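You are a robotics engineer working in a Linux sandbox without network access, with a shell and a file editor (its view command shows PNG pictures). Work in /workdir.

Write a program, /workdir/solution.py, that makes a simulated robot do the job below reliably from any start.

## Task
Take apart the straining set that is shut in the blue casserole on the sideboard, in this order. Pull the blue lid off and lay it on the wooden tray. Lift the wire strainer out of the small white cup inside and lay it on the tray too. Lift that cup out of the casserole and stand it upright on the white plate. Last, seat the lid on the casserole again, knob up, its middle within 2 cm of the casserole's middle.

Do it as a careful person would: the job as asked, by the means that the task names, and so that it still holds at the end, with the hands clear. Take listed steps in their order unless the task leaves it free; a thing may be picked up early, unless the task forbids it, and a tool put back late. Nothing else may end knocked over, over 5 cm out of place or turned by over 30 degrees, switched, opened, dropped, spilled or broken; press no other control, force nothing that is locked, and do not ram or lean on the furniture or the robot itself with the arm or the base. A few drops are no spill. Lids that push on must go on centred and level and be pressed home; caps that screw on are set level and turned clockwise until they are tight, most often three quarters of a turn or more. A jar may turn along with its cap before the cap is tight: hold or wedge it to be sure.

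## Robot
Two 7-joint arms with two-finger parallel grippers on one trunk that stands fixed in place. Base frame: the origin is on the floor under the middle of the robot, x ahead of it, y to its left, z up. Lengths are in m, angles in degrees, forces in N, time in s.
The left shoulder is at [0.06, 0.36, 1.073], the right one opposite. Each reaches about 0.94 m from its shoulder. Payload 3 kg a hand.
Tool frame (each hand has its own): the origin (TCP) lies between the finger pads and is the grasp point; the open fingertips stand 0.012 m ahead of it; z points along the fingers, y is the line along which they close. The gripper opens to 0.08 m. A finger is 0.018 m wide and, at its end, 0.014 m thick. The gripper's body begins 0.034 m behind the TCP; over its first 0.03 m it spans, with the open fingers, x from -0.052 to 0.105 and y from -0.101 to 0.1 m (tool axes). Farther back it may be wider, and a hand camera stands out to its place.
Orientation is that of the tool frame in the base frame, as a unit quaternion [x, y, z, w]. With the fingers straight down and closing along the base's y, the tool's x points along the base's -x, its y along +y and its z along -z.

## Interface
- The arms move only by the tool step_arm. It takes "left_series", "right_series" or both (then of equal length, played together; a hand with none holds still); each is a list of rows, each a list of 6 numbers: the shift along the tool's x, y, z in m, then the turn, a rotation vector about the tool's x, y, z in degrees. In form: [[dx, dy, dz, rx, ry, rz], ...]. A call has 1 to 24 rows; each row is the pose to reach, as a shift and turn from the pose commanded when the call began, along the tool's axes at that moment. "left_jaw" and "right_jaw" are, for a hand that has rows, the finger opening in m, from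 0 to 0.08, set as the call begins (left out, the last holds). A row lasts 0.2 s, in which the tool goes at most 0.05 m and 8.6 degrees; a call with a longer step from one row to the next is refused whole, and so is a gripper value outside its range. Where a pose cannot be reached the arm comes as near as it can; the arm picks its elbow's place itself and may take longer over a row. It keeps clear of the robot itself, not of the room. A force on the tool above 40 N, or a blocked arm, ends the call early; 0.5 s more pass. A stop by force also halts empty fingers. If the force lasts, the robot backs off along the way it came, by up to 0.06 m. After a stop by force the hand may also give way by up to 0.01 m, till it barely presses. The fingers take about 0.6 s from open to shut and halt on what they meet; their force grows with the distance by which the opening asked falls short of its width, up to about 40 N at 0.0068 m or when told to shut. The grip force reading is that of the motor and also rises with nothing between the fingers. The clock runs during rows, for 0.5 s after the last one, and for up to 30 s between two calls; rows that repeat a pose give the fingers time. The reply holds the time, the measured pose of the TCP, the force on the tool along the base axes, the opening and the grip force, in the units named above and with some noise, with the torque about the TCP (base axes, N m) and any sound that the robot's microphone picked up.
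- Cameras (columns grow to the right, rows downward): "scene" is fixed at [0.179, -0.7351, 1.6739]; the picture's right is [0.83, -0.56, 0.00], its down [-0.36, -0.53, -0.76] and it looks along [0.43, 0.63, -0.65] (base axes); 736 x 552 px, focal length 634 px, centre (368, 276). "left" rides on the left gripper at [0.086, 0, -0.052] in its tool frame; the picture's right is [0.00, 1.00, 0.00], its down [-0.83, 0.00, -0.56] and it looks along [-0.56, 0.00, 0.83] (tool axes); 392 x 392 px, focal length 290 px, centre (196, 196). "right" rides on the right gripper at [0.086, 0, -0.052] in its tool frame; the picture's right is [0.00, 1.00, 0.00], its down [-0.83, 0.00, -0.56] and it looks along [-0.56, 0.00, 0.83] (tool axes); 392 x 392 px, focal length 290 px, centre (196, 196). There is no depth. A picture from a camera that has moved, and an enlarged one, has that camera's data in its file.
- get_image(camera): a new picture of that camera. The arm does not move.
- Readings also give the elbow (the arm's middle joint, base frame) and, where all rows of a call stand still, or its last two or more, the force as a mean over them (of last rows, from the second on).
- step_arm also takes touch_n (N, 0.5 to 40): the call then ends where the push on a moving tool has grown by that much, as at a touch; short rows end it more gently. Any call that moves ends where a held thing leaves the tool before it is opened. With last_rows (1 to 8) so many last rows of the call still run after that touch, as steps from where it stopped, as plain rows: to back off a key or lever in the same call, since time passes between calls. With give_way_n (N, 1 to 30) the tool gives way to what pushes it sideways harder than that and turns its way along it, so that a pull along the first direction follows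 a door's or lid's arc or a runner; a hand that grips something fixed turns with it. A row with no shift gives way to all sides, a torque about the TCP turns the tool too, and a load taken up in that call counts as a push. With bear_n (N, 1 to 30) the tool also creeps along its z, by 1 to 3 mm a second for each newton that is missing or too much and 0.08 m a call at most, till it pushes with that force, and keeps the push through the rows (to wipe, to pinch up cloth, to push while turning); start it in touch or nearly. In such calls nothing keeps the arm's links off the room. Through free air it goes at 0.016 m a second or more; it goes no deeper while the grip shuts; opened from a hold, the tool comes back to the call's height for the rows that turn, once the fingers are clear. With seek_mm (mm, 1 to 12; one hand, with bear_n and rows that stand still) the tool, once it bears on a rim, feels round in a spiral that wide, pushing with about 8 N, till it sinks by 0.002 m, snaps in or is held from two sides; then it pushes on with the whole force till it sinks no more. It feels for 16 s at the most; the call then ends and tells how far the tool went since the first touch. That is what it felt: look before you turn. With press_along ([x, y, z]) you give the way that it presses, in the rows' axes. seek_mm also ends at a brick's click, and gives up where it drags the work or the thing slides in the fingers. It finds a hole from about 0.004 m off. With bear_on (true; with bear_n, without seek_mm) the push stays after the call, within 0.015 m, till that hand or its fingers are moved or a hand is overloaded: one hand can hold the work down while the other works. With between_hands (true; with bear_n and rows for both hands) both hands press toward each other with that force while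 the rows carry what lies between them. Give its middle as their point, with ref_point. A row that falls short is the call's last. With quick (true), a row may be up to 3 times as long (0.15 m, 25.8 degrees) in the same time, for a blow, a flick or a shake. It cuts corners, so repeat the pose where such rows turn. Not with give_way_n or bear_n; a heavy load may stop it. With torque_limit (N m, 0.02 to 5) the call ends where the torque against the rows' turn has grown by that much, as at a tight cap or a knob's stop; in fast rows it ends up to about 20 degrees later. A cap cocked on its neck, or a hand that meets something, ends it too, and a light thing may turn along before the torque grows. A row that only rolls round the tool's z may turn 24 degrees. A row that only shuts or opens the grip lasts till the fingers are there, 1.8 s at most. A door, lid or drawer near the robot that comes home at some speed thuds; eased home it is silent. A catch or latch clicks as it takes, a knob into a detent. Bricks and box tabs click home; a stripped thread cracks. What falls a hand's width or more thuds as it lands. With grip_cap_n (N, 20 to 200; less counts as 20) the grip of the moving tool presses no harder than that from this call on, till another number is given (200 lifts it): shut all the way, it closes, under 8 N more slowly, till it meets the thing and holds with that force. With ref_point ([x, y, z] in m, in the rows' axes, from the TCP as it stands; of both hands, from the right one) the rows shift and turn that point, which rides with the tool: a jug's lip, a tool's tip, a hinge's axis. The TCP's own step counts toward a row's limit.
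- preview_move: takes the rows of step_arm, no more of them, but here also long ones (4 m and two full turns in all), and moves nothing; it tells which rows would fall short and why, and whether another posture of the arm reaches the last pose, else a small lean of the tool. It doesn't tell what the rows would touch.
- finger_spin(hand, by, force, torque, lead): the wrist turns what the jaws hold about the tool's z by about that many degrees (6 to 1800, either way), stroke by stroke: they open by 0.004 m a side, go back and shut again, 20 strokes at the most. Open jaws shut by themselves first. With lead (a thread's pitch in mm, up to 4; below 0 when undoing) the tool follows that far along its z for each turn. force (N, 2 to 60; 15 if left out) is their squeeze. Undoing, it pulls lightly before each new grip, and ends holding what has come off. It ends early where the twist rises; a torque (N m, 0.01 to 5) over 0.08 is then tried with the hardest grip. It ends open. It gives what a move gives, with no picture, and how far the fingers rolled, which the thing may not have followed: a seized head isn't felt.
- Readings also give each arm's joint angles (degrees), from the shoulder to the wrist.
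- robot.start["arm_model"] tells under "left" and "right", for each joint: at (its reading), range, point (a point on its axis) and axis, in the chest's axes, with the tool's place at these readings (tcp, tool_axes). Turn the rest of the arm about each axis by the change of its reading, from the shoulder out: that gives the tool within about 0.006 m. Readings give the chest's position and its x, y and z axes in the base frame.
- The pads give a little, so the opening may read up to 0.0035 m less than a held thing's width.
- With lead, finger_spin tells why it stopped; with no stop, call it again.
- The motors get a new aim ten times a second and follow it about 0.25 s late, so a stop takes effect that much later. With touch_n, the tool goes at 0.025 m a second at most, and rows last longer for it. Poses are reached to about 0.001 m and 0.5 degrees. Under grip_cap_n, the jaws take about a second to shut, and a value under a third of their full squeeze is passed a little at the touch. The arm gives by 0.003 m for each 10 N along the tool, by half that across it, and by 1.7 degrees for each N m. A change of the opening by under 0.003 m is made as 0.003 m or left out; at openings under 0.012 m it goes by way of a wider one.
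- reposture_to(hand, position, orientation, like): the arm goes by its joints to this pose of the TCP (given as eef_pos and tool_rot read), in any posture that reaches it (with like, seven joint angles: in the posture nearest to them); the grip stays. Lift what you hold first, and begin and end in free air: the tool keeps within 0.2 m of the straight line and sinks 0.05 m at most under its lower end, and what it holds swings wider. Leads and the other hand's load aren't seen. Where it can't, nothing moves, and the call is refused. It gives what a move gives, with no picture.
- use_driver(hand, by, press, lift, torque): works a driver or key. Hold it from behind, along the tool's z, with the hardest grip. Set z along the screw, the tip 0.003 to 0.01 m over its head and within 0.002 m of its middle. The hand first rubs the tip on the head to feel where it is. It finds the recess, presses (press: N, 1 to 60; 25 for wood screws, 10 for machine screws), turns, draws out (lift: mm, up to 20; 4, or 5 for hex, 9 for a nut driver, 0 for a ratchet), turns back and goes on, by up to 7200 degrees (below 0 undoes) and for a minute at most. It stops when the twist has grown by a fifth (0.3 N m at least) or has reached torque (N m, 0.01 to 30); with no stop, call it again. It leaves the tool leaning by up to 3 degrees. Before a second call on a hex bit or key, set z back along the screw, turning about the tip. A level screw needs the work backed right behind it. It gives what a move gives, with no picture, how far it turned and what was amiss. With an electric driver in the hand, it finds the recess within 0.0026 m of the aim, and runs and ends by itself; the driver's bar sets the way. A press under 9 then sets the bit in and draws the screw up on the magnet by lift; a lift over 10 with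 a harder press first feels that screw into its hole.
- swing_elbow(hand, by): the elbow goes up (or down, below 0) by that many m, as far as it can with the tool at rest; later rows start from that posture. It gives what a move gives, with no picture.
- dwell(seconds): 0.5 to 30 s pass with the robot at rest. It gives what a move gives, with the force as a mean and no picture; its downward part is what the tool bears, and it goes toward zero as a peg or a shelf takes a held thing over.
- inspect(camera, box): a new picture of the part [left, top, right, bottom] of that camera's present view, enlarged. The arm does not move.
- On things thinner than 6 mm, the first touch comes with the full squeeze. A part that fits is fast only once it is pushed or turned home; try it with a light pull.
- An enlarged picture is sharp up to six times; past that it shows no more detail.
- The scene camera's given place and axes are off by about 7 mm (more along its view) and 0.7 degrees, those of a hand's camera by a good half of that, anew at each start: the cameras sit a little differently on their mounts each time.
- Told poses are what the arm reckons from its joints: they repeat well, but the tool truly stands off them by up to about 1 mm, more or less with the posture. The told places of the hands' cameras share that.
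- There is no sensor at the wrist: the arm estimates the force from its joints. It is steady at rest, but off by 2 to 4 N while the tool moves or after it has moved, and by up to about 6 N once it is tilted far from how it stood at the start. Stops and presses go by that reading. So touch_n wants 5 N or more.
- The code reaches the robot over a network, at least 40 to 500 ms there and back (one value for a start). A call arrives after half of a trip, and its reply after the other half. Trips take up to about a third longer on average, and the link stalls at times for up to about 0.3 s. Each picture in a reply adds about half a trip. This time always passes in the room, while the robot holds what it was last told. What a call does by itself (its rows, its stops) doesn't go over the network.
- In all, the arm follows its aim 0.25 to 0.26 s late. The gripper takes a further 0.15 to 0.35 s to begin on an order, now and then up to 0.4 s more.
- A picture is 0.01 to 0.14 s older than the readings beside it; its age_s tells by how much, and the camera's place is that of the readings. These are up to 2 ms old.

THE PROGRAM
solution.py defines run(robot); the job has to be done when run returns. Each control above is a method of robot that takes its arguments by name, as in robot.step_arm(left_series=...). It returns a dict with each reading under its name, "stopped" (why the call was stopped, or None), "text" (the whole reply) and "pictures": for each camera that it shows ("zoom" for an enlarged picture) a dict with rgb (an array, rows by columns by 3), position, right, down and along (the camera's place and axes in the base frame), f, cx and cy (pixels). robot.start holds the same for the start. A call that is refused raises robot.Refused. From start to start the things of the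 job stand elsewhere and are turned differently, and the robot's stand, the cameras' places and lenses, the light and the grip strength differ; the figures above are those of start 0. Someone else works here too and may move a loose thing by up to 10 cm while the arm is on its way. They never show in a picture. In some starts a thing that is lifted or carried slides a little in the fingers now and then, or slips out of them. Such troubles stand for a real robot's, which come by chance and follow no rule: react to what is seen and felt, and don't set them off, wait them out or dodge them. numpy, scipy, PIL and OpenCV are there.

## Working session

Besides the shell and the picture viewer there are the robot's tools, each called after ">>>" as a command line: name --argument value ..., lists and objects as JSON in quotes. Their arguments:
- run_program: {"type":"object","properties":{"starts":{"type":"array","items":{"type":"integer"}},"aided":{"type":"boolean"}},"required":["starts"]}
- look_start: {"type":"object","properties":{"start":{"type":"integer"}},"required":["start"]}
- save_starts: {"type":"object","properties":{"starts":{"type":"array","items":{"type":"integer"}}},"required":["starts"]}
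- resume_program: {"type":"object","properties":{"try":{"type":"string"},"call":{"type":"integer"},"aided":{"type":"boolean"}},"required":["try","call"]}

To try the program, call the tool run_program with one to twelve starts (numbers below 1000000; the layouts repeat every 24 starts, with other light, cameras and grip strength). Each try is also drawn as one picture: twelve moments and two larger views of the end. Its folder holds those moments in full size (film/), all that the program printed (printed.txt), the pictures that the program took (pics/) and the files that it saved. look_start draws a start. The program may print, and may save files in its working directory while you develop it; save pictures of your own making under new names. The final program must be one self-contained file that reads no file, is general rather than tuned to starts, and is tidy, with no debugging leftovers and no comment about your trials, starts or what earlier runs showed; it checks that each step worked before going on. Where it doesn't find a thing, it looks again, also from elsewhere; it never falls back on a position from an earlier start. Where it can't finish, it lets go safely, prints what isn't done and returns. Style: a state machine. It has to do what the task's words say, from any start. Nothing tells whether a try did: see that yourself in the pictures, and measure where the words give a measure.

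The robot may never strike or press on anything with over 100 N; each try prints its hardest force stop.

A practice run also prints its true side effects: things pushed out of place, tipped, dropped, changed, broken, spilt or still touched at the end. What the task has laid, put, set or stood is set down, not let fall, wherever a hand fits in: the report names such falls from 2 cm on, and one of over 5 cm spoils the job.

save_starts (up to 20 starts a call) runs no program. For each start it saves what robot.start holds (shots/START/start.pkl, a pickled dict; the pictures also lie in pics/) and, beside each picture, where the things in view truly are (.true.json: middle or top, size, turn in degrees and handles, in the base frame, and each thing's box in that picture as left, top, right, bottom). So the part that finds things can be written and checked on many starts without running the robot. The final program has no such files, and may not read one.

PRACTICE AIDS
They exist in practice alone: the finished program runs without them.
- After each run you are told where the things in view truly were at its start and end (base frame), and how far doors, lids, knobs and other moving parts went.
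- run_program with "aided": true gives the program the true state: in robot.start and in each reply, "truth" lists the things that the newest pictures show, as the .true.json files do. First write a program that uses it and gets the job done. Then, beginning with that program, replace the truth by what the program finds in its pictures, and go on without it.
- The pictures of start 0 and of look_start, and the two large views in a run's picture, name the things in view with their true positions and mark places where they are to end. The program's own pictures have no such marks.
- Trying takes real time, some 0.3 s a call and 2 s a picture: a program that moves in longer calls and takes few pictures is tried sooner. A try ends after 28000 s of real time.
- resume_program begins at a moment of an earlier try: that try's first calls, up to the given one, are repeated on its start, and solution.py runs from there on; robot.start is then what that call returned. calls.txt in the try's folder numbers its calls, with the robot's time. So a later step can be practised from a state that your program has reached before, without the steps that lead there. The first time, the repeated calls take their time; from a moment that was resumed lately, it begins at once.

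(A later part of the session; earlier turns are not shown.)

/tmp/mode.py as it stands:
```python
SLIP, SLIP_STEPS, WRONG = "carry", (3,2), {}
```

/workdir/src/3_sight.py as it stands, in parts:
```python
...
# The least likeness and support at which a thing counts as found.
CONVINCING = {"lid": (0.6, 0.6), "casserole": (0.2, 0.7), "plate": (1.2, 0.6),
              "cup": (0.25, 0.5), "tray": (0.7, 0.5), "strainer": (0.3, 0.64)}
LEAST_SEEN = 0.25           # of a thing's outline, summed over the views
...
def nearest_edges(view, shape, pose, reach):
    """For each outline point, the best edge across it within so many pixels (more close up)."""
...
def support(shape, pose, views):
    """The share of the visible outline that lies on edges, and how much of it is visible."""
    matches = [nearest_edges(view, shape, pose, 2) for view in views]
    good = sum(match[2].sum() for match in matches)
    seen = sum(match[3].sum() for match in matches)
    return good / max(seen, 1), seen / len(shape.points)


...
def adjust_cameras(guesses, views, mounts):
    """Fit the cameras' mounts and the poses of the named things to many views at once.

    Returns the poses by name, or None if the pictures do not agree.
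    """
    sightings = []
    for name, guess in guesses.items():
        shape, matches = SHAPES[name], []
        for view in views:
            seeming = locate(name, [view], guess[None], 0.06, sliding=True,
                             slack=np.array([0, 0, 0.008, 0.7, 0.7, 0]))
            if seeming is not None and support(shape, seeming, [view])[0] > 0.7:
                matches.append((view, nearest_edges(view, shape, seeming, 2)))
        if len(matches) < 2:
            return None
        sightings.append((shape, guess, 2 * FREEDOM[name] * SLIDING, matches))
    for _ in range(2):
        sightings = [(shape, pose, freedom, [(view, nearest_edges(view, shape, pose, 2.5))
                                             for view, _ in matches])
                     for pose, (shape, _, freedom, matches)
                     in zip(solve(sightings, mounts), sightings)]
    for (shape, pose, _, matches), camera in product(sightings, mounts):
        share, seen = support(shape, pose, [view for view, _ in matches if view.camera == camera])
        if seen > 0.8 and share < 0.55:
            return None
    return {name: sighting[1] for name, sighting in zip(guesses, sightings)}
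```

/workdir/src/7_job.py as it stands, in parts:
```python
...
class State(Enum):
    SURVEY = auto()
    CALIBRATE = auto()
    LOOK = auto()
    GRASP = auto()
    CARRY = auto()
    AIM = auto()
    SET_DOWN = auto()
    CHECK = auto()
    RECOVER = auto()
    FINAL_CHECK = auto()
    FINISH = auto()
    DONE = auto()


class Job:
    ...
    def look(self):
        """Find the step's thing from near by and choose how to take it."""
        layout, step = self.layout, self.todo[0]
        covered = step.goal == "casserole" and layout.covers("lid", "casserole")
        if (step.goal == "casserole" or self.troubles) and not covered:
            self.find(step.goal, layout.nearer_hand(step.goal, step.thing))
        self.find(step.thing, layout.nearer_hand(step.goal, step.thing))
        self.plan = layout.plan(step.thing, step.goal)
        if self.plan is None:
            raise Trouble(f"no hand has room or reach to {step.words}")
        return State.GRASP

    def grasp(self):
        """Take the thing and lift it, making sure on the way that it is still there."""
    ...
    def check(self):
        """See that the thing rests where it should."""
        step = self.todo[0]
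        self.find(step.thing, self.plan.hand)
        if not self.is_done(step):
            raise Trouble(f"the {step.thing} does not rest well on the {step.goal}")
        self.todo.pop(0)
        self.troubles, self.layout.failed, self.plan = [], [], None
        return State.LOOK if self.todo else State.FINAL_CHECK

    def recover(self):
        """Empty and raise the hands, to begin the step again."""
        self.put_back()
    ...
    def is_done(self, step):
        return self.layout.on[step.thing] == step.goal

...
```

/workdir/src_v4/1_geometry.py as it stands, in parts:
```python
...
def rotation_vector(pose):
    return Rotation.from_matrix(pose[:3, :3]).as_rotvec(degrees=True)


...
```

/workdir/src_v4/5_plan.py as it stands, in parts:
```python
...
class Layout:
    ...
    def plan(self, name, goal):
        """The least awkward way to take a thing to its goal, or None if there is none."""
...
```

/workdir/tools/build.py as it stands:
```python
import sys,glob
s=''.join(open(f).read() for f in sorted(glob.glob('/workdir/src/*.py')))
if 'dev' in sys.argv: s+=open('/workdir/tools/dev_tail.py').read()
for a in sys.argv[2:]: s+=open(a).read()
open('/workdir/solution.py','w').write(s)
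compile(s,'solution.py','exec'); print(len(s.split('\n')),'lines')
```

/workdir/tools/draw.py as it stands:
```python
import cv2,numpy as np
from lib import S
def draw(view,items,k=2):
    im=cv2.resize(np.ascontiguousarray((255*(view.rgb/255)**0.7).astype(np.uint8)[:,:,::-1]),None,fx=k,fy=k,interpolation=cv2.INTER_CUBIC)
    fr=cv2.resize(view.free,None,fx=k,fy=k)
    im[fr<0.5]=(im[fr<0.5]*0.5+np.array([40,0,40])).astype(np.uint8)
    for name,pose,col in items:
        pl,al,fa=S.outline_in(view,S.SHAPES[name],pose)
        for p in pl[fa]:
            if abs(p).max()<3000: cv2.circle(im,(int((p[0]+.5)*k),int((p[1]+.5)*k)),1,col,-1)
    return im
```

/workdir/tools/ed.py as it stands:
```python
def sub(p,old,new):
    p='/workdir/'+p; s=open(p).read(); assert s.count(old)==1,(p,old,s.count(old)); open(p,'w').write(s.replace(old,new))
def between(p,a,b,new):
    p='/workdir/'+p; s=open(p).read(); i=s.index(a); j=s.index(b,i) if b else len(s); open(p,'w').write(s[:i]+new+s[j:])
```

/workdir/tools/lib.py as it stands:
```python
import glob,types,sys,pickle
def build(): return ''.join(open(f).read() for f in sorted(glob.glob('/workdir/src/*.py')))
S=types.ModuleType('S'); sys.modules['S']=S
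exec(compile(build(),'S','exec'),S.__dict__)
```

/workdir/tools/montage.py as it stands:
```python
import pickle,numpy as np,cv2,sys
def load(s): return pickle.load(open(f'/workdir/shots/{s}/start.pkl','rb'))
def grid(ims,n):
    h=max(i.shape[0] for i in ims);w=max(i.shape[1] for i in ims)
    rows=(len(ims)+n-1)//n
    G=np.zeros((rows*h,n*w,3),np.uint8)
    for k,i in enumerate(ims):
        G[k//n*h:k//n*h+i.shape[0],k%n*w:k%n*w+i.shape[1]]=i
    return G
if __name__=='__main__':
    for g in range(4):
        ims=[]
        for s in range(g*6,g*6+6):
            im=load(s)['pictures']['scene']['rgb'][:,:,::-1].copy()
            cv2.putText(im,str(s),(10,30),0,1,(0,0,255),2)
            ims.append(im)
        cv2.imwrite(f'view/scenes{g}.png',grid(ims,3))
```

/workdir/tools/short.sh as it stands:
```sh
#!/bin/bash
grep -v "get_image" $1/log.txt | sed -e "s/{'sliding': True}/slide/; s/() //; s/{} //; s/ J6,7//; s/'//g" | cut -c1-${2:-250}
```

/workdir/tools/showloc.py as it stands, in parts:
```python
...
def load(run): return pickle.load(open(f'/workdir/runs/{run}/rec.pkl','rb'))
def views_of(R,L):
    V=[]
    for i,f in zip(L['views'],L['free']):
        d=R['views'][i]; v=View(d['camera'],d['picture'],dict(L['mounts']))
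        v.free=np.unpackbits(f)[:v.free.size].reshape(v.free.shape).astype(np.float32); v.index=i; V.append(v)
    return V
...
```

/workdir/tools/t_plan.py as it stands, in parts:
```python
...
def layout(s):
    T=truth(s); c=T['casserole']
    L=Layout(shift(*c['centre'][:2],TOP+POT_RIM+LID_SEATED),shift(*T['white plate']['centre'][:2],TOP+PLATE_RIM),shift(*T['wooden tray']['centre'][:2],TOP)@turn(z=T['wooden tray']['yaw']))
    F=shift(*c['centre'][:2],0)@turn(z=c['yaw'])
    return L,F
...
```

```bash
cd /workdir && grep -h "LOCATE strainer.* ok " runs/01[4-9]_*/log.txt | grep -v sliding | grep "seen 3.00" | grep -o "score [0-9.]*" | sort | head -8 | tr '\n' ' '; echo; python3 - <<'EOF'
import sys; sys.path.insert(0,'tools')
from ed import sub, between
sub('src/3_sight.py','"strainer": (0.3, 0.64)','"strainer": (0.33, 0.62)')
sub('src/7_job.py','''        self.plan = layout.plan(step.thing, step.goal)
        if self.plan is None:
''','''        self.plan = layout.plan(step.thing, step.goal)
        # What has slipped onto its goal is taken up and set down again, if that can be done.
        if self.is_done(step) and (self.plan is None or len(self.troubles) > 2):
            return State.NEXT_STEP
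        if self.plan is None:
''')
sub('src/7_job.py','''does not rest well on the {step.goal}")
        self.todo.pop(0)
''','''does not rest well on the {step.goal}")
        return State.NEXT_STEP

    def next_step(self):
        """Count the step as done."""
        self.todo.pop(0)
''')
sub('src/7_job.py','''    CHECK = auto()
    RECOVER''','''    CHECK = auto()
    NEXT_STEP = auto()
    RECOVER''')
EOF
bash tools/short.sh runs/019_start10 250 | sed -n '1,/TROUBLE/p' | grep -E "LOCATE.* ok |TROUBLE" | sed 's/{sliding.*}//' | cut -c1-200
```

```text
score 0.41 score 0.43 score 0.46 score 0.46 score 0.46 score 0.48 score 0.53 score 0.53 
  LOCATE lid views [0, 1, 2] r 0.80  -> ok [0.5885 -0.1069 0.9335 | 0.0 0.0 0.0] score 1.16 sup 0.73 seen 1.86 true [0.602, -0.12, 0.954] [0.924, 0.985] tilt 0 err -13.5 13.1 0.5s
  LOCATE plate views [0, 1, 2] r 0.80  -> ok [0.4454 0.2190 0.8400 | 0.0 0.0 0.0] score 1.41 sup 1.00 seen 0.30 true [0.452, 0.217, 0.83] [0.82, 0.841] tilt 0 err -6.6 2.0 0.4s
  LOCATE tray views [0, 1, 2] r 0.80  -> ok [0.5317 -0.5733 0.8200 | 111.1 0.0 0.0] score 1.68 sup 0.72 seen 0.70 true [0.544, -0.581, 0.851] [0.82, 0.882] tilt 0 err -12.3 7.7 1.6s
  LOCATE lid views [4] r 0.06  -> ok [0.5775 -0.1184 0.9427 | 0.0 0.3 -0.2] score 1.18 sup 0.96 seen 1.00 true [0.602, -0.12, 0.954] [0.924, 0.985] tilt 0 err -24.5 1.6 0.2s
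  LOCATE lid views [5] r 0.06  -> ok [0.6036 -0.1169 0.9362 | -0.0 -0.2 0.6] score 1.46 sup 0.99 seen 1.00 true [0.602, -0.12, 0.954] [0.924, 0.985] tilt 0 err 1.6 3.1 0.2s
  LOCATE lid views [6] r 0.06  -> ok [0.5984 -0.1164 0.9364 | -0.0 0.4 0.4] score 1.42 sup 0.99 seen 1.00 true [0.602, -0.12, 0.954] [0.924, 0.985] tilt 0 err -3.6 3.6 0.2s
  LOCATE lid views [7] r 0.06  -> ok [0.5957 -0.1200 0.9361 | -0.0 0.7 -0.1] score 1.45 sup 0.98 seen 1.00 true [0.602, -0.12, 0.954] [0.924, 0.985] tilt 0 err -6.3 -0.0 0.2s
  LOCATE lid views [8] r 0.06  -> ok [0.5802 -0.1153 0.9402 | 0.0 0.3 -0.1] score 1.19 sup 0.94 seen 1.00 true [0.602, -0.12, 0.954] [0.924, 0.985] tilt 0 err -21.8 4.7 0.2s
  LOCATE lid views [11] r 0.06  -> ok [0.5799 -0.1155 0.9403 | 0.0 0.4 -0.1] score 1.20 sup 0.94 seen 1.00 true [0.602, -0.12, 0.954] [0.924, 0.985] tilt 0 err -22.1 4.5 0.3s
  LOCATE lid views [12] r 0.06  -> ok [0.6023 -0.1249 0.9295 | 0.0 -0.0 -0.5] score 1.38 sup 0.98 seen 1.00 true [0.602, -0.12, 0.954] [0.924, 0.985] tilt 0 err 0.3 -4.9 0.2s
  LOCATE lid views [13] r 0.06  -> ok [0.6056 -0.1227 0.9293 | 0.0 -0.2 -0.2] score 1.39 sup 0.98 seen 1.00 true [0.602, -0.12, 0.954] [0.924, 0.985] tilt 0 err 3.6 -2.7 0.2s
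  LOCATE lid views [14] r 0.06  -> ok [0.6065 -0.1192 0.9283 | 0.0 -0.2 0.3] score 1.44 sup 0.96 seen 1.00 true [0.602, -0.12, 0.954] [0.924, 0.985] tilt 0 err 4.5 0.8 0.2s
  LOCATE lid views [15] r 0.06  -> ok [0.5793 -0.1163 0.9409 | -0.0 0.3 -0.1] score 1.20 sup 0.96 seen 1.00 true [0.602, -0.12, 0.954] [0.924, 0.985] tilt 0 err -22.7 3.7 0.3s
  LOCATE plate views [3] r 0.06  -> ok [0.4472 0.2202 0.8382 | 0.0 0.3 0.2] score 2.08 sup 1.00 seen 1.00 true [0.452, 0.217, 0.83] [0.82, 0.841] tilt 0 err -4.8 3.2 0.2s
  LOCATE plate views [4] r 0.06  -> ok [0.4648 0.2703 0.8096 | -0.0 -1.1 0.3] score 1.77 sup 1.00 seen 0.40 true [0.452, 0.217, 0.83] [0.82, 0.841] tilt 0 err 12.8 53.3 0.2s
  LOCATE plate views [8] r 0.06  -> ok [0.4649 0.2705 0.8104 | -0.0 -0.5 0.8] score 1.77 sup 1.00 seen 0.40 true [0.452, 0.217, 0.83] [0.82, 0.841] tilt 0 err 12.9 53.5 0.4s
  LOCATE plate views [13] r 0.06  -> ok [0.4628 0.2365 0.8041 | -0.0 -1.2 1.2] score 1.32 sup 1.00 seen 0.25 true [0.452, 0.217, 0.83] [0.82, 0.841] tilt 0 err 10.8 19.5 0.2s
  LOCATE plate views [14] r 0.06  -> ok [0.4571 0.2220 0.8265 | -0.0 -1.1 0.4] score 1.89 sup 1.00 seen 0.55 true [0.452, 0.217, 0.83] [0.82, 0.841] tilt 0 err 5.1 5.0 0.2s
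  LOCATE tray views [4] r 0.06  -> ok [0.5281 -0.5750 0.8234 | 111.2 -0.1 0.4] score 1.94 sup 1.00 seen 0.50 true [0.544, -0.581, 0.851] [0.82, 0.882] tilt 0 err -15.9 6.0 0.6s
  LOCATE tray views [8] r 0.06  -> ok [0.5281 -0.5750 0.8234 | 111.2 -0.1 0.4] score 1.94 sup 1.00 seen 0.50 true [0.544, -0.581, 0.851] [0.82, 0.882] tilt 0 err -15.9 6.0 0.7s
  LOCATE tray views [9] r 0.06  -> ok [0.5419 -0.5868 0.8138 | 111.0 0.2 0.0] score 1.91 sup 0.97 seen 0.50 true [0.544, -0.581, 0.851] [0.82, 0.882] tilt 0 err -2.1 -5.8 0.6s
  LOCATE tray views [10] r 0.06  -> ok [0.5480 -0.5865 0.8134 | 110.9 0.2 -0.1] score 1.96 sup 1.00 seen 0.49 true [0.544, -0.581, 0.851] [0.82, 0.882] tilt 0 err 4.0 -5.5 0.6s
  LOCATE tray views [11] r 0.06  -> ok [0.5281 -0.5750 0.8235 | 111.2 -0.1 0.3] score 1.94 sup 1.00 seen 0.50 true [0.544, -0.581, 0.851] [0.82, 0.882] tilt 0 err -15.9 6.0 0.6s
  LOCATE tray views [15] r 0.06  -> ok [0.5281 -0.5750 0.8234 | 111.2 -0.1 0.4] score 1.94 sup 1.00 seen 0.50 true [0.544, -0.581, 0.851] [0.82, 0.882] tilt 0 err -15.9 6.0 0.5s
!! TROUBLE calibrate Trouble(the pictures do not agree)
```

```bash
cd /workdir && python3 tools/build.py >/dev/null; cat tools/t_cal.py; cat > /tmp/d.py <<'EOF'
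import sys; sys.path.insert(0,'/workdir/tools')
from showloc import *
R=load('019_start10'); Ls=R['locates']
g={L['name']:L['pose'] for L in Ls[:3]}
mounts={c:np.eye(4) for c in('scene','left','right')}
V=[views_of(R,L)[0] for L in Ls[3:16]]
for v in V: v.mounts=mounts
print([(v.index,v.camera) for v in V])
_s=S.solve
def solve(si,m=None):
    r=_s(si,m)
    if m:
        print({c:(p[:3,3].round(4),rotation_vector(p).round(2)) for c,p in m.items()},[p[:2,3].round(4) for p in r])
        for (sh,_,_,ms),p in zip(si,r): print('   ',[(v.index,'%.2f'%support(sh,p,[v])[0]) for v,_ in ms])
    return r
S.solve=solve
print(adjust_cameras(g,V,mounts) is not None)
EOF
python3 /tmp/d.py; grep mounts runs/019_start10/log.txt
```

```text
"""t_cal.py run... : replay the first calibration of recorded runs"""
import sys,time; sys.path.insert(0,'/workdir/tools')
from showloc import *
TN={"lid":"casserole lid","tray":"wooden tray","plate":"white plate"}
for run in sys.argv[1:]:
    R=load(run); Ls=R['locates']
    free={}
    for L in Ls:
        for i,f in zip(L['views'],L['free']): free.setdefault(i,f)
    mounts={c:np.eye(4) for c in ('scene','left','right')}
    def V(i):
        d=R['views'][i]; v=View(d['camera'],d['picture'],mounts)
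        v.free=np.unpackbits(free[i])[:v.free.size].reshape(v.free.shape).astype(np.float32); v.index=i; return v
    truth={}
    for d in R['views'][:16]:
        for t in d['truth'] or []: truth.setdefault(t['name'],t)
    def err(n,p): return '%s %5.1f %5.1f'%(n,*(1e3*(p[:2,3]-truth[TN[n]]['centre'][:2])))
    views=[V(i) for i in range(3)]; found={}
    for name in TN:
        found[name]=locate(name,views,stances(name,(0.65,-0.1))[:1 if name=='lid' else None],0.8,sliding=True,rough=True)
    t0=time.time()
    views=[V(i) for i in range(3,16)]
    P=adjust_cameras(found,views,mounts)
    print(run,'|',*[err(n,p) for n,p in found.items()],'|',*([err(n,p) for n,p in P.items()] if P else ['FAIL']),'%.1fs'%(time.time()-t0))
    if P: print('    sup',*['%s/%s %.2f(%.1f)'%(n,c[0],*support(SHAPES[n],p,[v for v in views if v.camera==c])) for n,p in P.items() for c in mounts])
[(3, 'left'), (4, 'scene'), (5, 'left'), (6, 'left'), (7, 'left'), (8, 'scene'), (9, 'right'), (10, 'right'), (11, 'scene'), (12, 'right'), (13, 'right'), (14, 'right'), (15, 'scene')]
{'scene': (array([0.0028, 0.0021, 0.0122]), array([ 0.27,  0.57, -0.04])), 'left': (array([-0.0022,  0.0014,  0.0046]), array([-0.42,  0.15, -0.43])), 'right': (array([ 0.0021, -0.0009, -0.0054]), array([-0.1 ,  0.33,  0.09]))} [array([ 0.6015, -0.1207]), array([0.4509, 0.2135]), array([ 0.5445, -0.5819])]
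    [(4, '0.96'), (5, '1.00'), (6, '0.99'), (7, '0.98'), (8, '0.94'), (11, '0.96'), (12, '0.96'), (13, '0.98'), (14, '0.95'), (15, '0.95')]
    [(3, '0.40'), (4, '1.00'), (8, '1.00'), (13, '1.00'), (14, '1.00')]
    [(4, '1.00'), (8, '1.00'), (9, '0.99'), (10, '1.00'), (11, '1.00'), (15, '1.00')]
{'scene': (array([0.0025, 0.0025, 0.0123]), array([ 0.29,  0.59, -0.05])), 'left': (array([-0.0021,  0.0014,  0.0046]), array([-0.43,  0.14, -0.44])), 'right': (array([ 0.0022, -0.001 , -0.0053]), array([-0.11,  0.31,  0.05]))} [array([ 0.6015, -0.1207]), array([0.4508, 0.2128]), array([ 0.5445, -0.582 ])]
    [(4, '0.96'), (5, '1.00'), (6, '0.99'), (7, '0.98'), (8, '0.94'), (11, '0.95'), (12, '0.96'), (13, '0.98'), (14, '0.95'), (15, '0.96')]
    [(3, '0.33'), (4, '1.00'), (8, '1.00'), (13, '1.00'), (14, '1.00')]
    [(4, '1.00'), (8, '1.00'), (9, '0.97'), (10, '1.00'), (11, '1.00'), (15, '1.00')]
False
  mounts {'scene': '[0.0058 0.0029 0.0113 | 0.0 0.4 0.3]', 'left': '[-0.0009 0.0011 0.0041 | 0.1 -0.0 -0.5]', 'right': '[0.0035 -0.0012 -0.0054 | 0.0 0.2 -0.1]'}
```

```bash
cd /workdir && RUNS=$(ls runs | grep -E "^(007|008|011|014|016|019)_") && A=$(echo "$RUNS" | awk 'NR%2==0') && B=$(echo "$RUNS" | awk 'NR%2==1') && export OMP_NUM_THREADS=1 && (python3 tools/t_cal.py $A > /tmp/a.txt 2>&1 & python3 tools/t_cal.py $B > /tmp/b.txt 2>&1; wait); cat /tmp/a.txt /tmp/b.txt > /tmp/cal_old.txt
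python3 - <<'EOF'
import sys; sys.path.insert(0,'tools')
from ed import sub, between
sub('src/3_sight.py','''            if seeming is not None and support(shape, seeming, [view])[0] > 0.7:
                matches.append((view, nearest_edges(view, shape, seeming, 2)))
        if len(matches) < 2:
''','''            share, seen = (0, 0) if seeming is None else support(shape, seeming, [view])
            if share > 0.7 and (seen > 0.6 or not shape.round):
                matches.append((view, nearest_edges(view, shape, seeming, 2)))
        if not matches:
''')
EOF
python3 tools/build.py >/dev/null; (python3 tools/t_cal.py $A > /tmp/a.txt 2>&1 & python3 tools/t_cal.py $B > /tmp/b.txt 2>&1; wait); cat /tmp/a.txt /tmp/b.txt > /tmp/cal_new.txt
paste <(grep _start /tmp/cal_old.txt | awk -F'|' '{print $1,$3}' | sed 's/ [0-9.]*s$//') <(grep _start /tmp/cal_new.txt | awk -F'|' '{print "|",$3}') | sort | sed 's/lid//g; s/plate//g; s/tray//g'; for f in old new; do grep -o "plate/s [0-9.]*([1-9][0-9.]*)" /tmp/cal_$f.txt | sort | head -8 | tr '\n' ' '; echo; done
```

```text
007_start1      0.1   0.1    1.0  -0.5   -1.4  -1.4	|     0.1   0.1    1.0  -0.5   -1.5  -1.0 8.8s
007_start20      0.9   1.3    2.5   1.7    0.8   0.2	|     0.9   1.3    3.0   1.7    0.2   0.6 8.8s
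007_start3      0.1  -0.1    0.6  -0.1   -0.7  -0.1	|     0.1  -0.1    0.1  -0.4   -0.7   0.1 8.9s
007_start4     -0.2  -0.2    0.7   0.3   -1.5   0.5	|    -0.2  -0.2    0.7   0.2   -1.6   0.7 8.9s
008_start20      1.0   1.3    2.8   2.1    0.7   0.2	|     0.9   1.4    3.0   1.9    0.2   0.6 8.5s
008_start4     -0.3  -0.4    0.2   0.4   -1.1   0.2	|    -0.2  -0.4    0.1   0.2   -1.3   0.4 8.5s
008_start5      1.3   1.1    3.3  -0.9    0.1  -1.0	|     1.3   1.1    3.3  -0.9    0.1  -0.7 8.7s
008_start6     -0.3  -0.0   -0.6  -0.2   -1.1   1.2	|    -0.3  -0.0   -0.6  -0.2   -1.1   1.2 8.1s
008_start7     -0.3  -1.0    1.7  -1.1   -2.3  -1.5	|    -0.2  -0.9    2.0  -2.1   -1.1   0.4 8.8s
008_start8      0.7   0.1    2.1   0.3   -0.3   1.3	|     0.7   0.1    2.1   0.3   -0.3   1.3 8.1s
011_start10     -0.6  -0.2    0.8  -0.5   -1.7  -1.1	|    -0.7  -0.2    0.7  -0.6   -1.1   1.2 8.8s
011_start11     -0.1  -0.1   -0.4  -0.5   -1.2  -1.6	|    -0.2  -0.0   -0.4  -0.8   -0.8   0.2 8.1s
011_start12      0.1  -0.7   -0.8  -0.3   -1.8  -2.4	|    -0.3  -0.6   -0.8  -0.3   -2.1  -2.7 8.9s
011_start9     -0.0  -0.5    1.2   0.4   -2.1  -2.2	|     0.0  -0.4    0.5   0.3   -1.6  -1.5 8.8s
014_start13     -0.4  -0.3    0.0  -1.0   -0.5   0.8	|    -0.4  -0.3   -0.1  -1.3   -0.7   1.1 8.6s
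014_start14     -0.2   0.0    0.8   0.6   -1.1  -3.0	|    -0.3  -0.1    1.4  -0.1   -1.7  -1.9 8.1s
014_start15      0.6  -0.5    0.3  -0.6   -0.9  -2.7	|     0.5  -0.5    0.5  -0.9   -0.5  -2.7 8.6s
014_start16     -0.2  -0.6    0.8  -0.8   -1.1  -1.0	|    -0.2  -0.6    0.9  -0.9   -0.9  -0.2 8.0s
014_start17      0.7   0.5    1.9   0.2   -0.2   1.8	|     0.7   0.5    1.8   0.2   -0.3   2.0 8.1s
016_start18      0.5   0.3    2.0   0.2   -0.4   2.0	|     0.5   0.3    2.0   0.2   -0.4   2.0 8.4s
016_start19     -0.2   0.8    2.1   0.8    0.8  -0.9	|    -0.2   0.8    2.2   0.6    0.6  -0.5 8.5s
016_start20      0.9   1.2    2.8   2.1    0.6   0.0	|     0.8   1.3    3.1   1.9    0.0   0.4 8.3s
016_start22      0.8   0.1    1.2  -0.0   -0.5  -0.3	|     0.8   0.1    1.2  -0.3   -0.4  -0.1 8.7s
016_start23      0.5  -0.4    0.7  -1.0   -0.4  -1.8	|     0.5  -0.4    0.8  -1.2   -0.3  -1.1 8.1s
016_start5      1.2   1.1    2.7  -1.3    0.1  -0.8	|     1.2   1.1    2.7  -1.3    0.2  -0.6 8.4s
019_start0      0.8  -0.2    0.7  -0.0    1.7  -1.7	|     0.6  -0.2    1.7  -1.2   -0.4  -0.5 8.2s
019_start1      0.0   0.1    0.9  -0.5   -1.2  -1.2	|     0.0   0.1    0.8  -0.6   -1.2  -0.9 8.0s
019_start10   FAIL	|    -0.6  -0.8    0.2  -1.5   -1.0  -0.0 8.3s
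019_start11     -0.1  -0.2   -0.1  -0.5   -1.0  -1.8	|    -0.1  -0.1   -0.1  -0.7   -1.2  -1.1 7.5s
019_start12     -0.4  -0.4   -0.8  -0.1   -2.3  -2.4	|    -0.6  -0.3   -0.8  -0.1   -2.4  -2.7 8.1s
019_start9     -0.3  -0.2    0.5   1.0   -1.2  -1.2	|    -0.3  -0.1    0.2   0.8   -1.2  -0.9 7.7s
plate/s 0.65(2.9) plate/s 0.72(2.2) plate/s 0.73(2.2) plate/s 0.79(1.4) plate/s 0.89(3.1) plate/s 0.90(3.1) plate/s 0.92(2.2) plate/s 0.97(3.2) 
plate/s 0.64(2.9) plate/s 0.72(2.2) plate/s 0.73(2.2) plate/s 0.79(1.4) plate/s 0.88(1.0) plate/s 0.90(3.1) plate/s 0.90(3.1) plate/s 0.92(2.2) 
```

```bash
cd /workdir && echo 'SLIP, SLIP_STEPS, WRONG = "carry", (4,1), {}' > /tmp/mode.py && python3 tools/build.py dev tools/inject_tail.py /tmp/mode.py
```

```text
1603 lines
```

>>> run_program --starts '[2,3,4,6,7,21]' --aided true

```text
start 2: the program ran to its end; ended at 489 s after 245 calls; force stops 0; side effects: none; picture: runs/020_start2/film.png
truly, at the start (base frame, m): casserole lid middle [0.76, -0.166, 0.954], turned -90.0 degrees; wooden tray middle [0.778, -0.672, 0.851], turned 176.0 degrees; white plate middle [0.72, 0.104, 0.83], turned -90.0 degrees; casserole middle [0.76, -0.166, 0.876], turned -90.0 degrees
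truly, at the end (base frame, m): casserole lid middle [0.76, -0.167, 0.954], turned -115.0 degrees; wooden tray middle [0.778, -0.672, 0.851], turned 176.0 degrees; tea strainer middle [0.603, -0.676, 0.853], turned -83.0 degrees; ramekin middle [0.718, 0.115, 0.847], turned 131.0 degrees; white plate middle [0.72, 0.104, 0.83], turned -90.0 degrees; casserole middle [0.76, -0.166, 0.876], turned -90.0 degrees
Done.
2 troubles

start 3: the program ran to its end; ended at 479 s after 270 calls; force stops 0; side effects: none; picture: runs/020_start3/film.png
truly, at the start (base frame, m): casserole lid middle [0.723, -0.12, 0.954], turned -90.0 degrees; wooden tray middle [0.743, -0.52, 0.851], turned -90.0 degrees; white plate middle [0.622, 0.228, 0.83], turned 35.0 degrees; casserole middle [0.723, -0.12, 0.876], turned -90.0 degrees
truly, at the end (base frame, m): casserole lid middle [0.722, -0.12, 0.954], turned -81.0 degrees; wooden tray middle [0.743, -0.52, 0.851], turned -90.0 degrees; tea strainer middle [0.633, -0.523, 0.853], turned -92.0 degrees; ramekin middle [0.618, 0.226, 0.847], turned 157.0 degrees; white plate middle [0.622, 0.228, 0.83], turned 35.0 degrees; casserole middle [0.723, -0.12, 0.876], turned -90.0 degrees
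Done.
2 troubles

start 4: the program ran to its end; ended at 622 s after 321 calls; force stops 0; side effects: casserole lid was dropped, not set down; casserole lid was let fall 10 cm into its place; picture: runs/020_start4/film.png
truly, at the start (base frame, m): casserole lid middle [0.66, 0.04, 0.954], turned -90.0 degrees; wooden tray middle [0.669, -0.324, 0.851], turned -174.0 degrees; white plate middle [0.752, 0.395, 0.83], turned 17.0 degrees; casserole middle [0.66, 0.04, 0.876], turned -90.0 degrees
truly, at the end (base frame, m): casserole lid middle [0.688, -0.318, 0.859], turned -88.0 degrees; wooden tray middle [0.669, -0.324, 0.851], turned -174.0 degrees; tea strainer middle [0.506, -0.355, 0.853], turned -86.0 degrees; ramekin middle [0.75, 0.405, 0.847], turned 168.0 degrees; white plate middle [0.752, 0.395, 0.83], turned 17.0 degrees; casserole middle [0.66, 0.04, 0.876], turned -90.0 degrees
Not done: seat the lid on the casserole. Last trouble: the fingers did not shut well on the lid.
9 troubles

start 6: the program ran to its end; ended at 456 s after 249 calls; force stops 0; side effects: none; picture: runs/020_start6/film.png
truly, at the start (base frame, m): casserole lid middle [0.56, -0.151, 0.954], turned -90.0 degrees; wooden tray middle [0.589, -0.597, 0.851], turned -94.0 degrees; white plate middle [0.705, 0.266, 0.83], turned -93.0 degrees; casserole middle [0.56, -0.151, 0.876], turned -90.0 degrees
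truly, at the end (base frame, m): casserole lid middle [0.563, -0.153, 0.954], turned -72.0 degrees; wooden tray middle [0.589, -0.597, 0.851], turned -94.0 degrees; tea strainer middle [0.532, -0.461, 0.853], turned -131.0 degrees; ramekin middle [0.702, 0.267, 0.847], turned 66.0 degrees; white plate middle [0.705, 0.266, 0.83], turned -92.0 degrees; casserole middle [0.56, -0.152, 0.876], turned -90.0 degrees
Done.
2 troubles

start 7: the program ran to its end; ended at 472 s after 250 calls; force stops 0; side effects: none; picture: runs/020_start7/film.png
truly, at the start (base frame, m): casserole lid middle [0.673, -0.22, 0.954], turned -90.0 degrees; wooden tray middle [0.568, -0.741, 0.851], turned 90.0 degrees; white plate middle [0.76, 0.084, 0.83], turned -1.0 degrees; casserole middle [0.673, -0.22, 0.876], turned -90.0 degrees
truly, at the end (base frame, m): casserole lid middle [0.674, -0.217, 0.954], turned 9.0 degrees; wooden tray middle [0.568, -0.741, 0.851], turned 90.0 degrees; tea strainer middle [0.528, -0.588, 0.853], turned -158.0 degrees; ramekin middle [0.748, 0.083, 0.847], turned 179.0 degrees; white plate middle [0.76, 0.084, 0.83], turned -1.0 degrees; casserole middle [0.673, -0.217, 0.876], turned -90.0 degrees
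Done.
2 troubles

start 21: the program ran to its end; ended at 464 s after 256 calls; force stops 0; side effects: none; picture: runs/020_start21/film.png
truly, at the start (base frame, m): casserole lid middle [0.597, 0.054, 0.954], turned -45.0 degrees; wooden tray middle [0.946, -0.258, 0.851], turned 99.0 degrees; white plate middle [0.378, 0.217, 0.83], turned -45.0 degrees; casserole middle [0.597, 0.054, 0.876], turned -45.0 degrees
truly, at the end (base frame, m): casserole lid middle [0.598, 0.053, 0.954], turned -40.0 degrees; wooden tray middle [0.945, -0.257, 0.851], turned 99.0 degrees; tea strainer middle [0.92, -0.393, 0.853], turned 158.0 degrees; ramekin middle [0.378, 0.205, 0.847], turned -42.0 degrees; white plate middle [0.377, 0.217, 0.83], turned -45.0 degrees; casserole middle [0.597, 0.054, 0.876], turned -45.0 degrees
Done.
2 troubles
```

```bash
cd /workdir && python3 tools/rep.py 020; grep -H INJECT runs/020_*/log.txt | grep -v TROUBLE | cut -c6-120
```

```text
020_start2 t=483 MB 364.976 cpu 75.217470482 | low: cup:56 0.62/1.00 | held:
     t=78 CARRY lid>tray: 'INJECTED slip')
     t=373 CARRY lid>casserole: 'INJECTED slip')
020_start3 t=473 MB 390.52 cpu 89.190786995 | low: lid:31 0.68/1.18 strainer:46 0.64/0.41 | held: CAR cup -3,-1,-4 tilt 4 SET cup -3,-0,-4 tilt 5
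     t=72 CARRY lid>tray: 'INJECTED slip')
     t=342 CARRY lid>casserole: 'INJECTED slip')
020_start4 t=616 MB 360.4 cpu 88.018787823 | low: cup:57 0.67/0.25 | held: CAR cup -1,-1,-4 tilt 4
     t=83 CARRY lid>tray: 'INJECTED slip')
     t=377 CARRY lid>casserole: 'INJECTED slip')
     t=418 GRASP lid>casserole: 'fingers did not shut well on lid')
     t=451 GRASP lid>casserole: 'fingers did not shut well on lid')
     t=488 GRASP lid>casserole: 'fingers did not shut well on lid')
     t=516 GRASP lid>casserole: 'fingers did not shut well on lid')
     t=543 GRASP lid>casserole: 'fingers did not shut well on lid')
     t=581 GRASP lid>casserole: OutOfReach('left did not get to its place')
     t=598 GRASP lid>casserole: 'fingers did not shut well on lid')
020_start6 t=451 MB 384.084 cpu 77.089087122 | low: lid:28 0.68/1.23 strainer:43 0.63/0.40 | held: CAR lid 1,-1,-5 tilt 0 SET lid -0,-0,-7 tilt 0 CAR cup -2,0,-5 tilt 4 SET cup -2,-1,-4 tilt 3 CAR lid 0,-0,-5 tilt 0 SET lid -0,-1,-4 tilt 0
     t=76 CARRY lid>tray: 'INJECTED slip')
     t=350 CARRY lid>casserole: 'INJECTED slip')
020_start7 t=466 MB 380.564 cpu 76.606618942 | low: lid:28 0.61/1.13 strainer:43 0.53/0.53 cup:57 0.25/0.25 | held: CAR lid -3,5,-5 tilt 10 SET lid -1,3,-5 tilt 3
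     t=82 CARRY lid>tray: 'INJECTED slip')
     t=366 CARRY lid>casserole: 'INJECTED slip')
020_start21 t=458 MB 348.496 cpu 77.609039908 | low: | held:
     t=72 CARRY lid>tray: 'INJECTED slip')
     t=350 CARRY lid>casserole: 'INJECTED slip')
020_start2/log.txt:  INJECT slip at [0.7634 -0.2651 1.0043 | -172.2 10.4 179.9]
020_start2/log.txt:  INJECT slip at [0.7623 -0.2450 1.0067 | -166.5 9.8 179.6]
020_start21/log.txt:  INJECT slip at [0.6928 -0.0465 1.0047 | -118.8 40.1 -179.8]
020_start21/log.txt:  INJECT slip at [0.7825 -0.0838 1.0046 | -131.8 39.8 179.8]
020_start3/log.txt:  INJECT slip at [0.7297 -0.2396 1.0040 | -169.3 -0.1 180.0]
020_start3/log.txt:  INJECT slip at [0.7294 -0.2758 1.0053 | -172.5 -0.3 179.9]
020_start4/log.txt:  INJECT slip at [0.7223 -0.2417 1.0050 | -167.1 0.0 -180.0]
020_start4/log.txt:  INJECT slip at [0.6675 -0.0946 1.0057 | -159.0 0.2 179.6]
020_start6/log.txt:  INJECT slip at [0.5809 -0.4688 1.0051 | 168.6 0.1 -179.7]
020_start6/log.txt:  INJECT slip at [0.5594 -0.1522 1.0051 | -160.2 -0.2 180.0]
020_start7/log.txt:  INJECT slip at [0.6300 -0.4499 1.0054 | 171.2 0.2 179.8]
020_start7/log.txt:  INJECT slip at [0.6703 -0.2368 1.0056 | -171.5 0.0 180.0]
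```

```bash
cd /workdir; bash tools/short.sh runs/020_start4 220 | awk '/INJECT slip/{n++} n>=2' | grep -E "LOCATE lid.*r 0.12 ->|plan |_jaw: 0.0}|STOP|TROUBLE|STAYS" | head -30; echo; grep -h "jaw': 0.0}" runs/0*/log.txt | grep -o "w 0.0[2-7][0-9]*" | cut -c3-7 | sort | uniq -c | tr '\n' ';'
```

```text
  #194 t383.6 right rows 4 {right_jaw: 0.0} pos [0.6671, -0.0946, 1.0066] F [1.0, -0.7, -0.2] T [0.13, 0.16, -0.04] w 0.0000 g 30 [61.8, 13.0] 
!! TROUBLE carry Trouble(INJECTED slip)
  LOCATE lid views [79, 80, 81] r 0.12 -> ok [0.6655 0.0514 0.8128 | 0.1 -1.2 -3.2] score 0.61 sup 0.60 seen 2.17 true [0.688, -0.318, 0.859] [0.829, 0.889] tilt 0 err -22.5 369.4 1.9s
  LOCATE lid views [82, 83, 84] r 0.12 -> ok [0.6609 0.0423 0.9291 | 0.1 0.5 -0.7] score 0.64 sup 0.71 seen 2.63 true [0.688, -0.318, 0.859] [0.829, 0.889] tilt 0 err -27.1 360.3 1.8s
  plan left cost 0.0 hold [0.0000 0.0000 0.0400 | -0.0 0.0 180.0] grasp [0.6613 0.0428 0.9691 | 150.1 -0.1 -179.2] release [0.6596 0.0399 0.9735 | 150.0 0.0 -180.0] rest [0.6596 0.0399 0.9335 | 150.0 0.0 0.0]
  STAYS lid views [85] thought [0.6609 0.0423 0.9291 | 0.1 0.5 -0.7] sup 0.82 seen 0.65 drift 4.9
  STAYS lid views [86, 87] thought [0.6609 0.0423 0.9291 | 0.1 0.5 -0.7] sup 1.00 seen 1.12 drift 6.8
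  #222 t438.0 left rows 5 {left_jaw: 0.0} pos [0.6617, 0.0432, 0.9694] F [1.1, 0.4, 0.2] T [-0.03, -0.08, 0.12] w 0.0000 g 28 [58.2, -5.7] 
!! TROUBLE grasp Trouble(the fingers did not shut well on the lid)
  LOCATE lid views [88, 89, 90] r 0.12 -> ok [0.6609 0.0382 0.9277 | -134.4 0.2 -0.6] score 0.66 sup 0.80 seen 3.00 true [0.688, -0.318, 0.859] [0.829, 0.889] tilt 0 err -27.1 356.2 1.9s
  plan right cost 0.0 hold [0.0000 0.0000 0.0400 | 180.0 0.0 180.0] grasp [0.6610 0.0379 0.9677 | -116.4 0.4 179.5] release [0.6596 0.0399 0.9735 | -110.0 0.0 -180.0] rest [0.6596 0.0399 0.9335 | 70.0 0.0 0.0]
  STAYS lid views [91] thought [0.6609 0.0382 0.9277 | -134.4 0.2 -0.6] sup 0.76 seen 0.60 drift 2.6
  STAYS lid views [92, 93] thought [0.6609 0.0382 0.9277 | -134.4 0.2 -0.6] sup 0.96 seen 1.18 drift 3.4
  #239 t470.4 right rows 5 {right_jaw: 0.0} pos [0.6609, 0.0374, 0.968] F [0.7, -1.2, 1.2] T [0.19, 0.02, 0.03] w 0.0000 g 30 [67.6, -14.0] 
!! TROUBLE grasp Trouble(the fingers did not shut well on the lid)
  LOCATE lid views [94, 95, 96] r 0.12 -> ok [0.6607 0.0378 0.9278 | 90.4 -0.8 0.2] score 0.67 sup 0.83 seen 3.00 true [0.688, -0.318, 0.859] [0.829, 0.889] tilt 0 err -27.3 355.8 1.8s
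  plan left cost 0.0 hold [0.0000 0.0000 0.0400 | 180.0 0.0 180.0] grasp [0.6609 0.0372 0.9678 | -173.6 -0.2 179.1] release [0.6596 0.0399 0.9735 | -170.0 0.0 -180.0] rest [0.6596 0.0399 0.9335 | 10.0 0.0 0.0]
  STAYS lid views [97] thought [0.6607 0.0378 0.9278 | 90.4 -0.8 0.2] sup 0.83 seen 0.62 drift 2.1
  STAYS lid views [98, 99] thought [0.6607 0.0378 0.9278 | 90.4 -0.8 0.2] sup 0.99 seen 1.17 drift 7.4
  #256 t502.0 left rows 5 {left_jaw: 0.0} pos [0.6606, 0.0375, 0.9686] F [1.8, 1.6, 0.5] T [-0.18, 0.03, -0.13] w 0.0000 g 29 [61.9, 21.6] 
!! TROUBLE grasp Trouble(the fingers did not shut well on the lid)
  LOCATE lid views [100, 101, 102] r 0.12 -> ok [0.6606 0.0375 0.9278 | -44.4 1.0 0.6] score 0.66 sup 0.83 seen 3.00 true [0.688, -0.318, 0.859] [0.829, 0.889] tilt 0 err -27.4 355.5 1.9s
  plan left cost 0.0 hold [0.0000 0.0000 0.0400 | 180.0 0.0 180.0] grasp [0.6608 0.0367 0.9678 | 117.6 -1.1 179.7] release [0.6616 0.0316 0.9735 | 120.0 0.0 180.0] rest [0.6616 0.0316 0.9335 | -60.0 0.0 0.0]
  STAYS lid views [103] thought [0.6606 0.0375 0.9278 | -44.4 1.0 0.6] sup 0.81 seen 0.64 drift 1.6
  STAYS lid views [104, 105] thought [0.6606 0.0375 0.9278 | -44.4 1.0 0.6] sup 0.99 seen 1.14 drift 7.4
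  #272 t531.8 left rows 5 {left_jaw: 0.0} pos [0.6609, 0.0372, 0.9676] F [-0.7, 0.4, 0.8] T [-0.15, -0.25, 0.01] w 0.0000 g 28 [60.3, -43.1] 
!! TROUBLE grasp Trouble(the fingers did not shut well on the lid)
  LOCATE lid views [106, 107, 108] r 0.12 -> ok [0.6604 0.0372 0.9277 | 0.3 0.2 1.2] score 0.66 sup 0.82 seen 3.00 true [0.688, -0.318, 0.859] [0.829, 0.889] tilt 0 err -27.6 355.2 2.0s
  plan right cost 0.0 hold [0.0000 0.0000 0.0400 | 180.0 0.0 180.0] grasp [0.6606 0.0364 0.9677 | 174.3 -0.3 178.8] release [0.6617 0.0313 0.9735 | 170.0 0.0 180.0] rest [0.6617 0.0313 0.9335 | -10.0 0.0 0.0]
  STAYS lid views [109] thought [0.6604 0.0372 0.9277 | 0.3 0.2 1.2] sup 0.80 seen 0.61 drift 3.4

     80 0.040;      7 0.041;
```

```bash
cd /workdir && cat > tools/scores.py <<'EOF'
import re,glob,collections,numpy as np
D=collections.defaultdict(list)
for f in sorted(glob.glob('/workdir/runs/*/log.txt')):
    for l in open(f):
        m=re.match(r"  LOCATE (\w+) views \[([^\]]*)\] r (\S+) \(\) (\{.*\}) -> (ok|MISS) \[(\S+) (\S+) (\S+) .* score (\S+) sup (\S+) seen (\S+) true \[\S+ \S+ (\S+)\] .* err (\S+) (\S+)",l)
        if not m or m[1]=='strainer': continue
        mode='rough' if 'rough' in m[4] else 'slack' if 'slack' in m[4] else 'slide%d'%len(m[2].split(',')) if 'sliding' in m[4] else 'near' if float(m[3])<.2 else 'wide'
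        err=np.hypot(float(m[13]),float(m[14])); ok=err<(60 if mode in('rough','slack') else 15) and (m[1]!='lid' or abs(float(m[8])+.0205-float(m[12]))<.045)
        D[m[1],mode,ok,m[5]].append((float(m[9]),float(m[10]),float(m[11]),f.split('/')[-2]+':'+m[2].split(',')[0]))
for k in sorted(D):
    if k[1]=='slack' or (not k[2] and k[3]=='MISS'): continue
    v=sorted(D[k]); s=np.array([x[:2] for x in v])
    print(*k,len(v),'score',np.quantile(s[:,0],[0,.05,.5,1]).round(2),'sup',np.quantile(s[:,1],[0,.05,.5,1]).round(2),v[0][3] if k[2] else v[-1][3])
EOF
python3 tools/scores.py
```

```text
casserole near True ok 41 score [0.59 0.67 0.73 0.81] sup [0.91 0.94 0.97 1.  ] 016_start19:59
casserole slide2 True ok 1 score [0.66 0.66 0.66 0.66] sup [0.97 0.97 0.97 0.97] 008_start8:129
casserole slide3 True MISS 11 score [0.05 0.08 0.17 0.21] sup [0.   0.19 0.85 1.  ] 020_start21:88
casserole slide3 True ok 147 score [0.21 0.29 0.7  0.79] sup [0.81 0.85 0.95 1.  ] 014_start15:81
cup near True ok 123 score [0.6  0.66 0.73 0.79] sup [0.76 0.85 0.93 1.  ] 008_start7:44
cup slide1 False ok 4 score [0.38 0.38 0.4  0.44] sup [0.5  0.5  0.52 0.53] 020_start3:60
cup slide1 True MISS 11 score [0.27 0.3  0.42 0.47] sup [0.   0.1  0.45 0.83] 019_start9:65
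cup slide1 True ok 71 score [0.29 0.43 0.77 0.78] sup [0.5  0.54 0.77 1.  ] 020_start7:57
cup slide3 True ok 96 score [0.37 0.39 0.46 0.66] sup [0.53 0.56 0.68 1.  ] 008_start7:30
lid near False ok 8 score [0.61 0.62 0.66 0.67] sup [0.6  0.64 0.82 0.83] 020_start4:94
lid near True ok 162 score [1.14 1.35 1.59 1.73] sup [0.77 0.94 0.98 1.  ] 020_start7:76
lid rough False ok 3 score [0.72 0.72 0.75 0.76] sup [0.42 0.43 0.5  0.52] 007_start20:35
lid rough True MISS 4 score [0.   0.   0.28 0.8 ] sup [0.   0.09 0.78 1.  ] 007_start1:10
lid rough True ok 97 score [0.76 0.9  1.23 1.59] sup [0.44 0.49 0.74 1.  ] 007_start4:9
lid slide1 True MISS 1 score [0.74 0.74 0.74 0.74] sup [0.53 0.53 0.53 0.53] 020_start21:19
lid slide1 True ok 93 score [0.68 0.9  1.35 1.57] sup [0.67 0.86 0.97 1.  ] 016_start20:19
lid slide2 False ok 2 score [0.64 0.64 0.64 0.65] sup [0.96 0.96 0.96 0.96] 020_start4:92
lid slide2 True ok 138 score [0.7  0.96 1.52 1.76] sup [0.61 0.8  0.99 1.  ] 020_start7:28
lid slide3 True ok 98 score [0.68 0.83 1.28 1.64] sup [0.75 0.81 0.96 1.  ] 007_start1:33
plate near True ok 31 score [1.77 1.92 2.04 2.21] sup [0.7  0.74 0.9  1.  ] 019_start9:60
plate rough True MISS 14 score [0.   0.   0.79 1.39] sup [0.   0.   0.28 0.91] 007_start1:10
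plate rough True ok 78 score [1.28 1.34 1.89 2.26] sup [0.33 0.55 0.86 1.  ] 007_start20:14
plate slide3 True MISS 6 score [1.04 1.08 1.19 1.39] sup [0.29 0.36 0.58 0.64] 014_start15:31
plate slide3 True ok 231 score [1.22 1.39 2.06 2.44] sup [0.62 0.68 0.92 1.  ] 011_start11:39
tray near False ok 3 score [1.75 1.76 1.87 1.88] sup [0.81 0.81 0.81 0.83] 007_start20:54
tray near True ok 89 score [1.71 1.91 2.09 2.16] sup [0.52 0.59 0.99 1.  ] 020_start7:22
tray rough False ok 3 score [1.5  1.5  1.55 1.71] sup [0.4  0.43 0.65 0.68] 007_start3:4
tray rough True MISS 31 score [0.   0.   1.11 1.55] sup [0.   0.   0.78 1.  ] 007_start1:3
tray rough True ok 73 score [1.41 1.45 1.7  1.96] sup [0.44 0.47 0.73 1.  ] 020_start6:0
tray slide3 False ok 8 score [1.34 1.38 1.48 1.6 ] sup [0.61 0.62 0.78 0.93] 007_start3:23
tray slide3 True ok 133 score [1.   1.31 1.51 1.84] sup [0.63 0.7  0.8  0.97] 014_start16:53
```

```bash
cd /workdir && python3 - <<'EOF'
import sys; sys.path.insert(0,'tools')
from ed import sub, between
sub('src/3_sight.py','"lid": (0.6, 0.6)','"lid": (0.8, 0.6)')
EOF
rm -rf runs/007_* ; echo 'SLIP, SLIP_STEPS, WRONG = "carry", (), {4: ("goal", .04,.1), 3: ("thing", .03,.06), 2: ("goal",.04,.1), 1: ("goal", .005,.008)}' > /tmp/mode.py && python3 tools/build.py dev tools/inject_tail.py /tmp/mode.py
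```

```text
1603 lines
```

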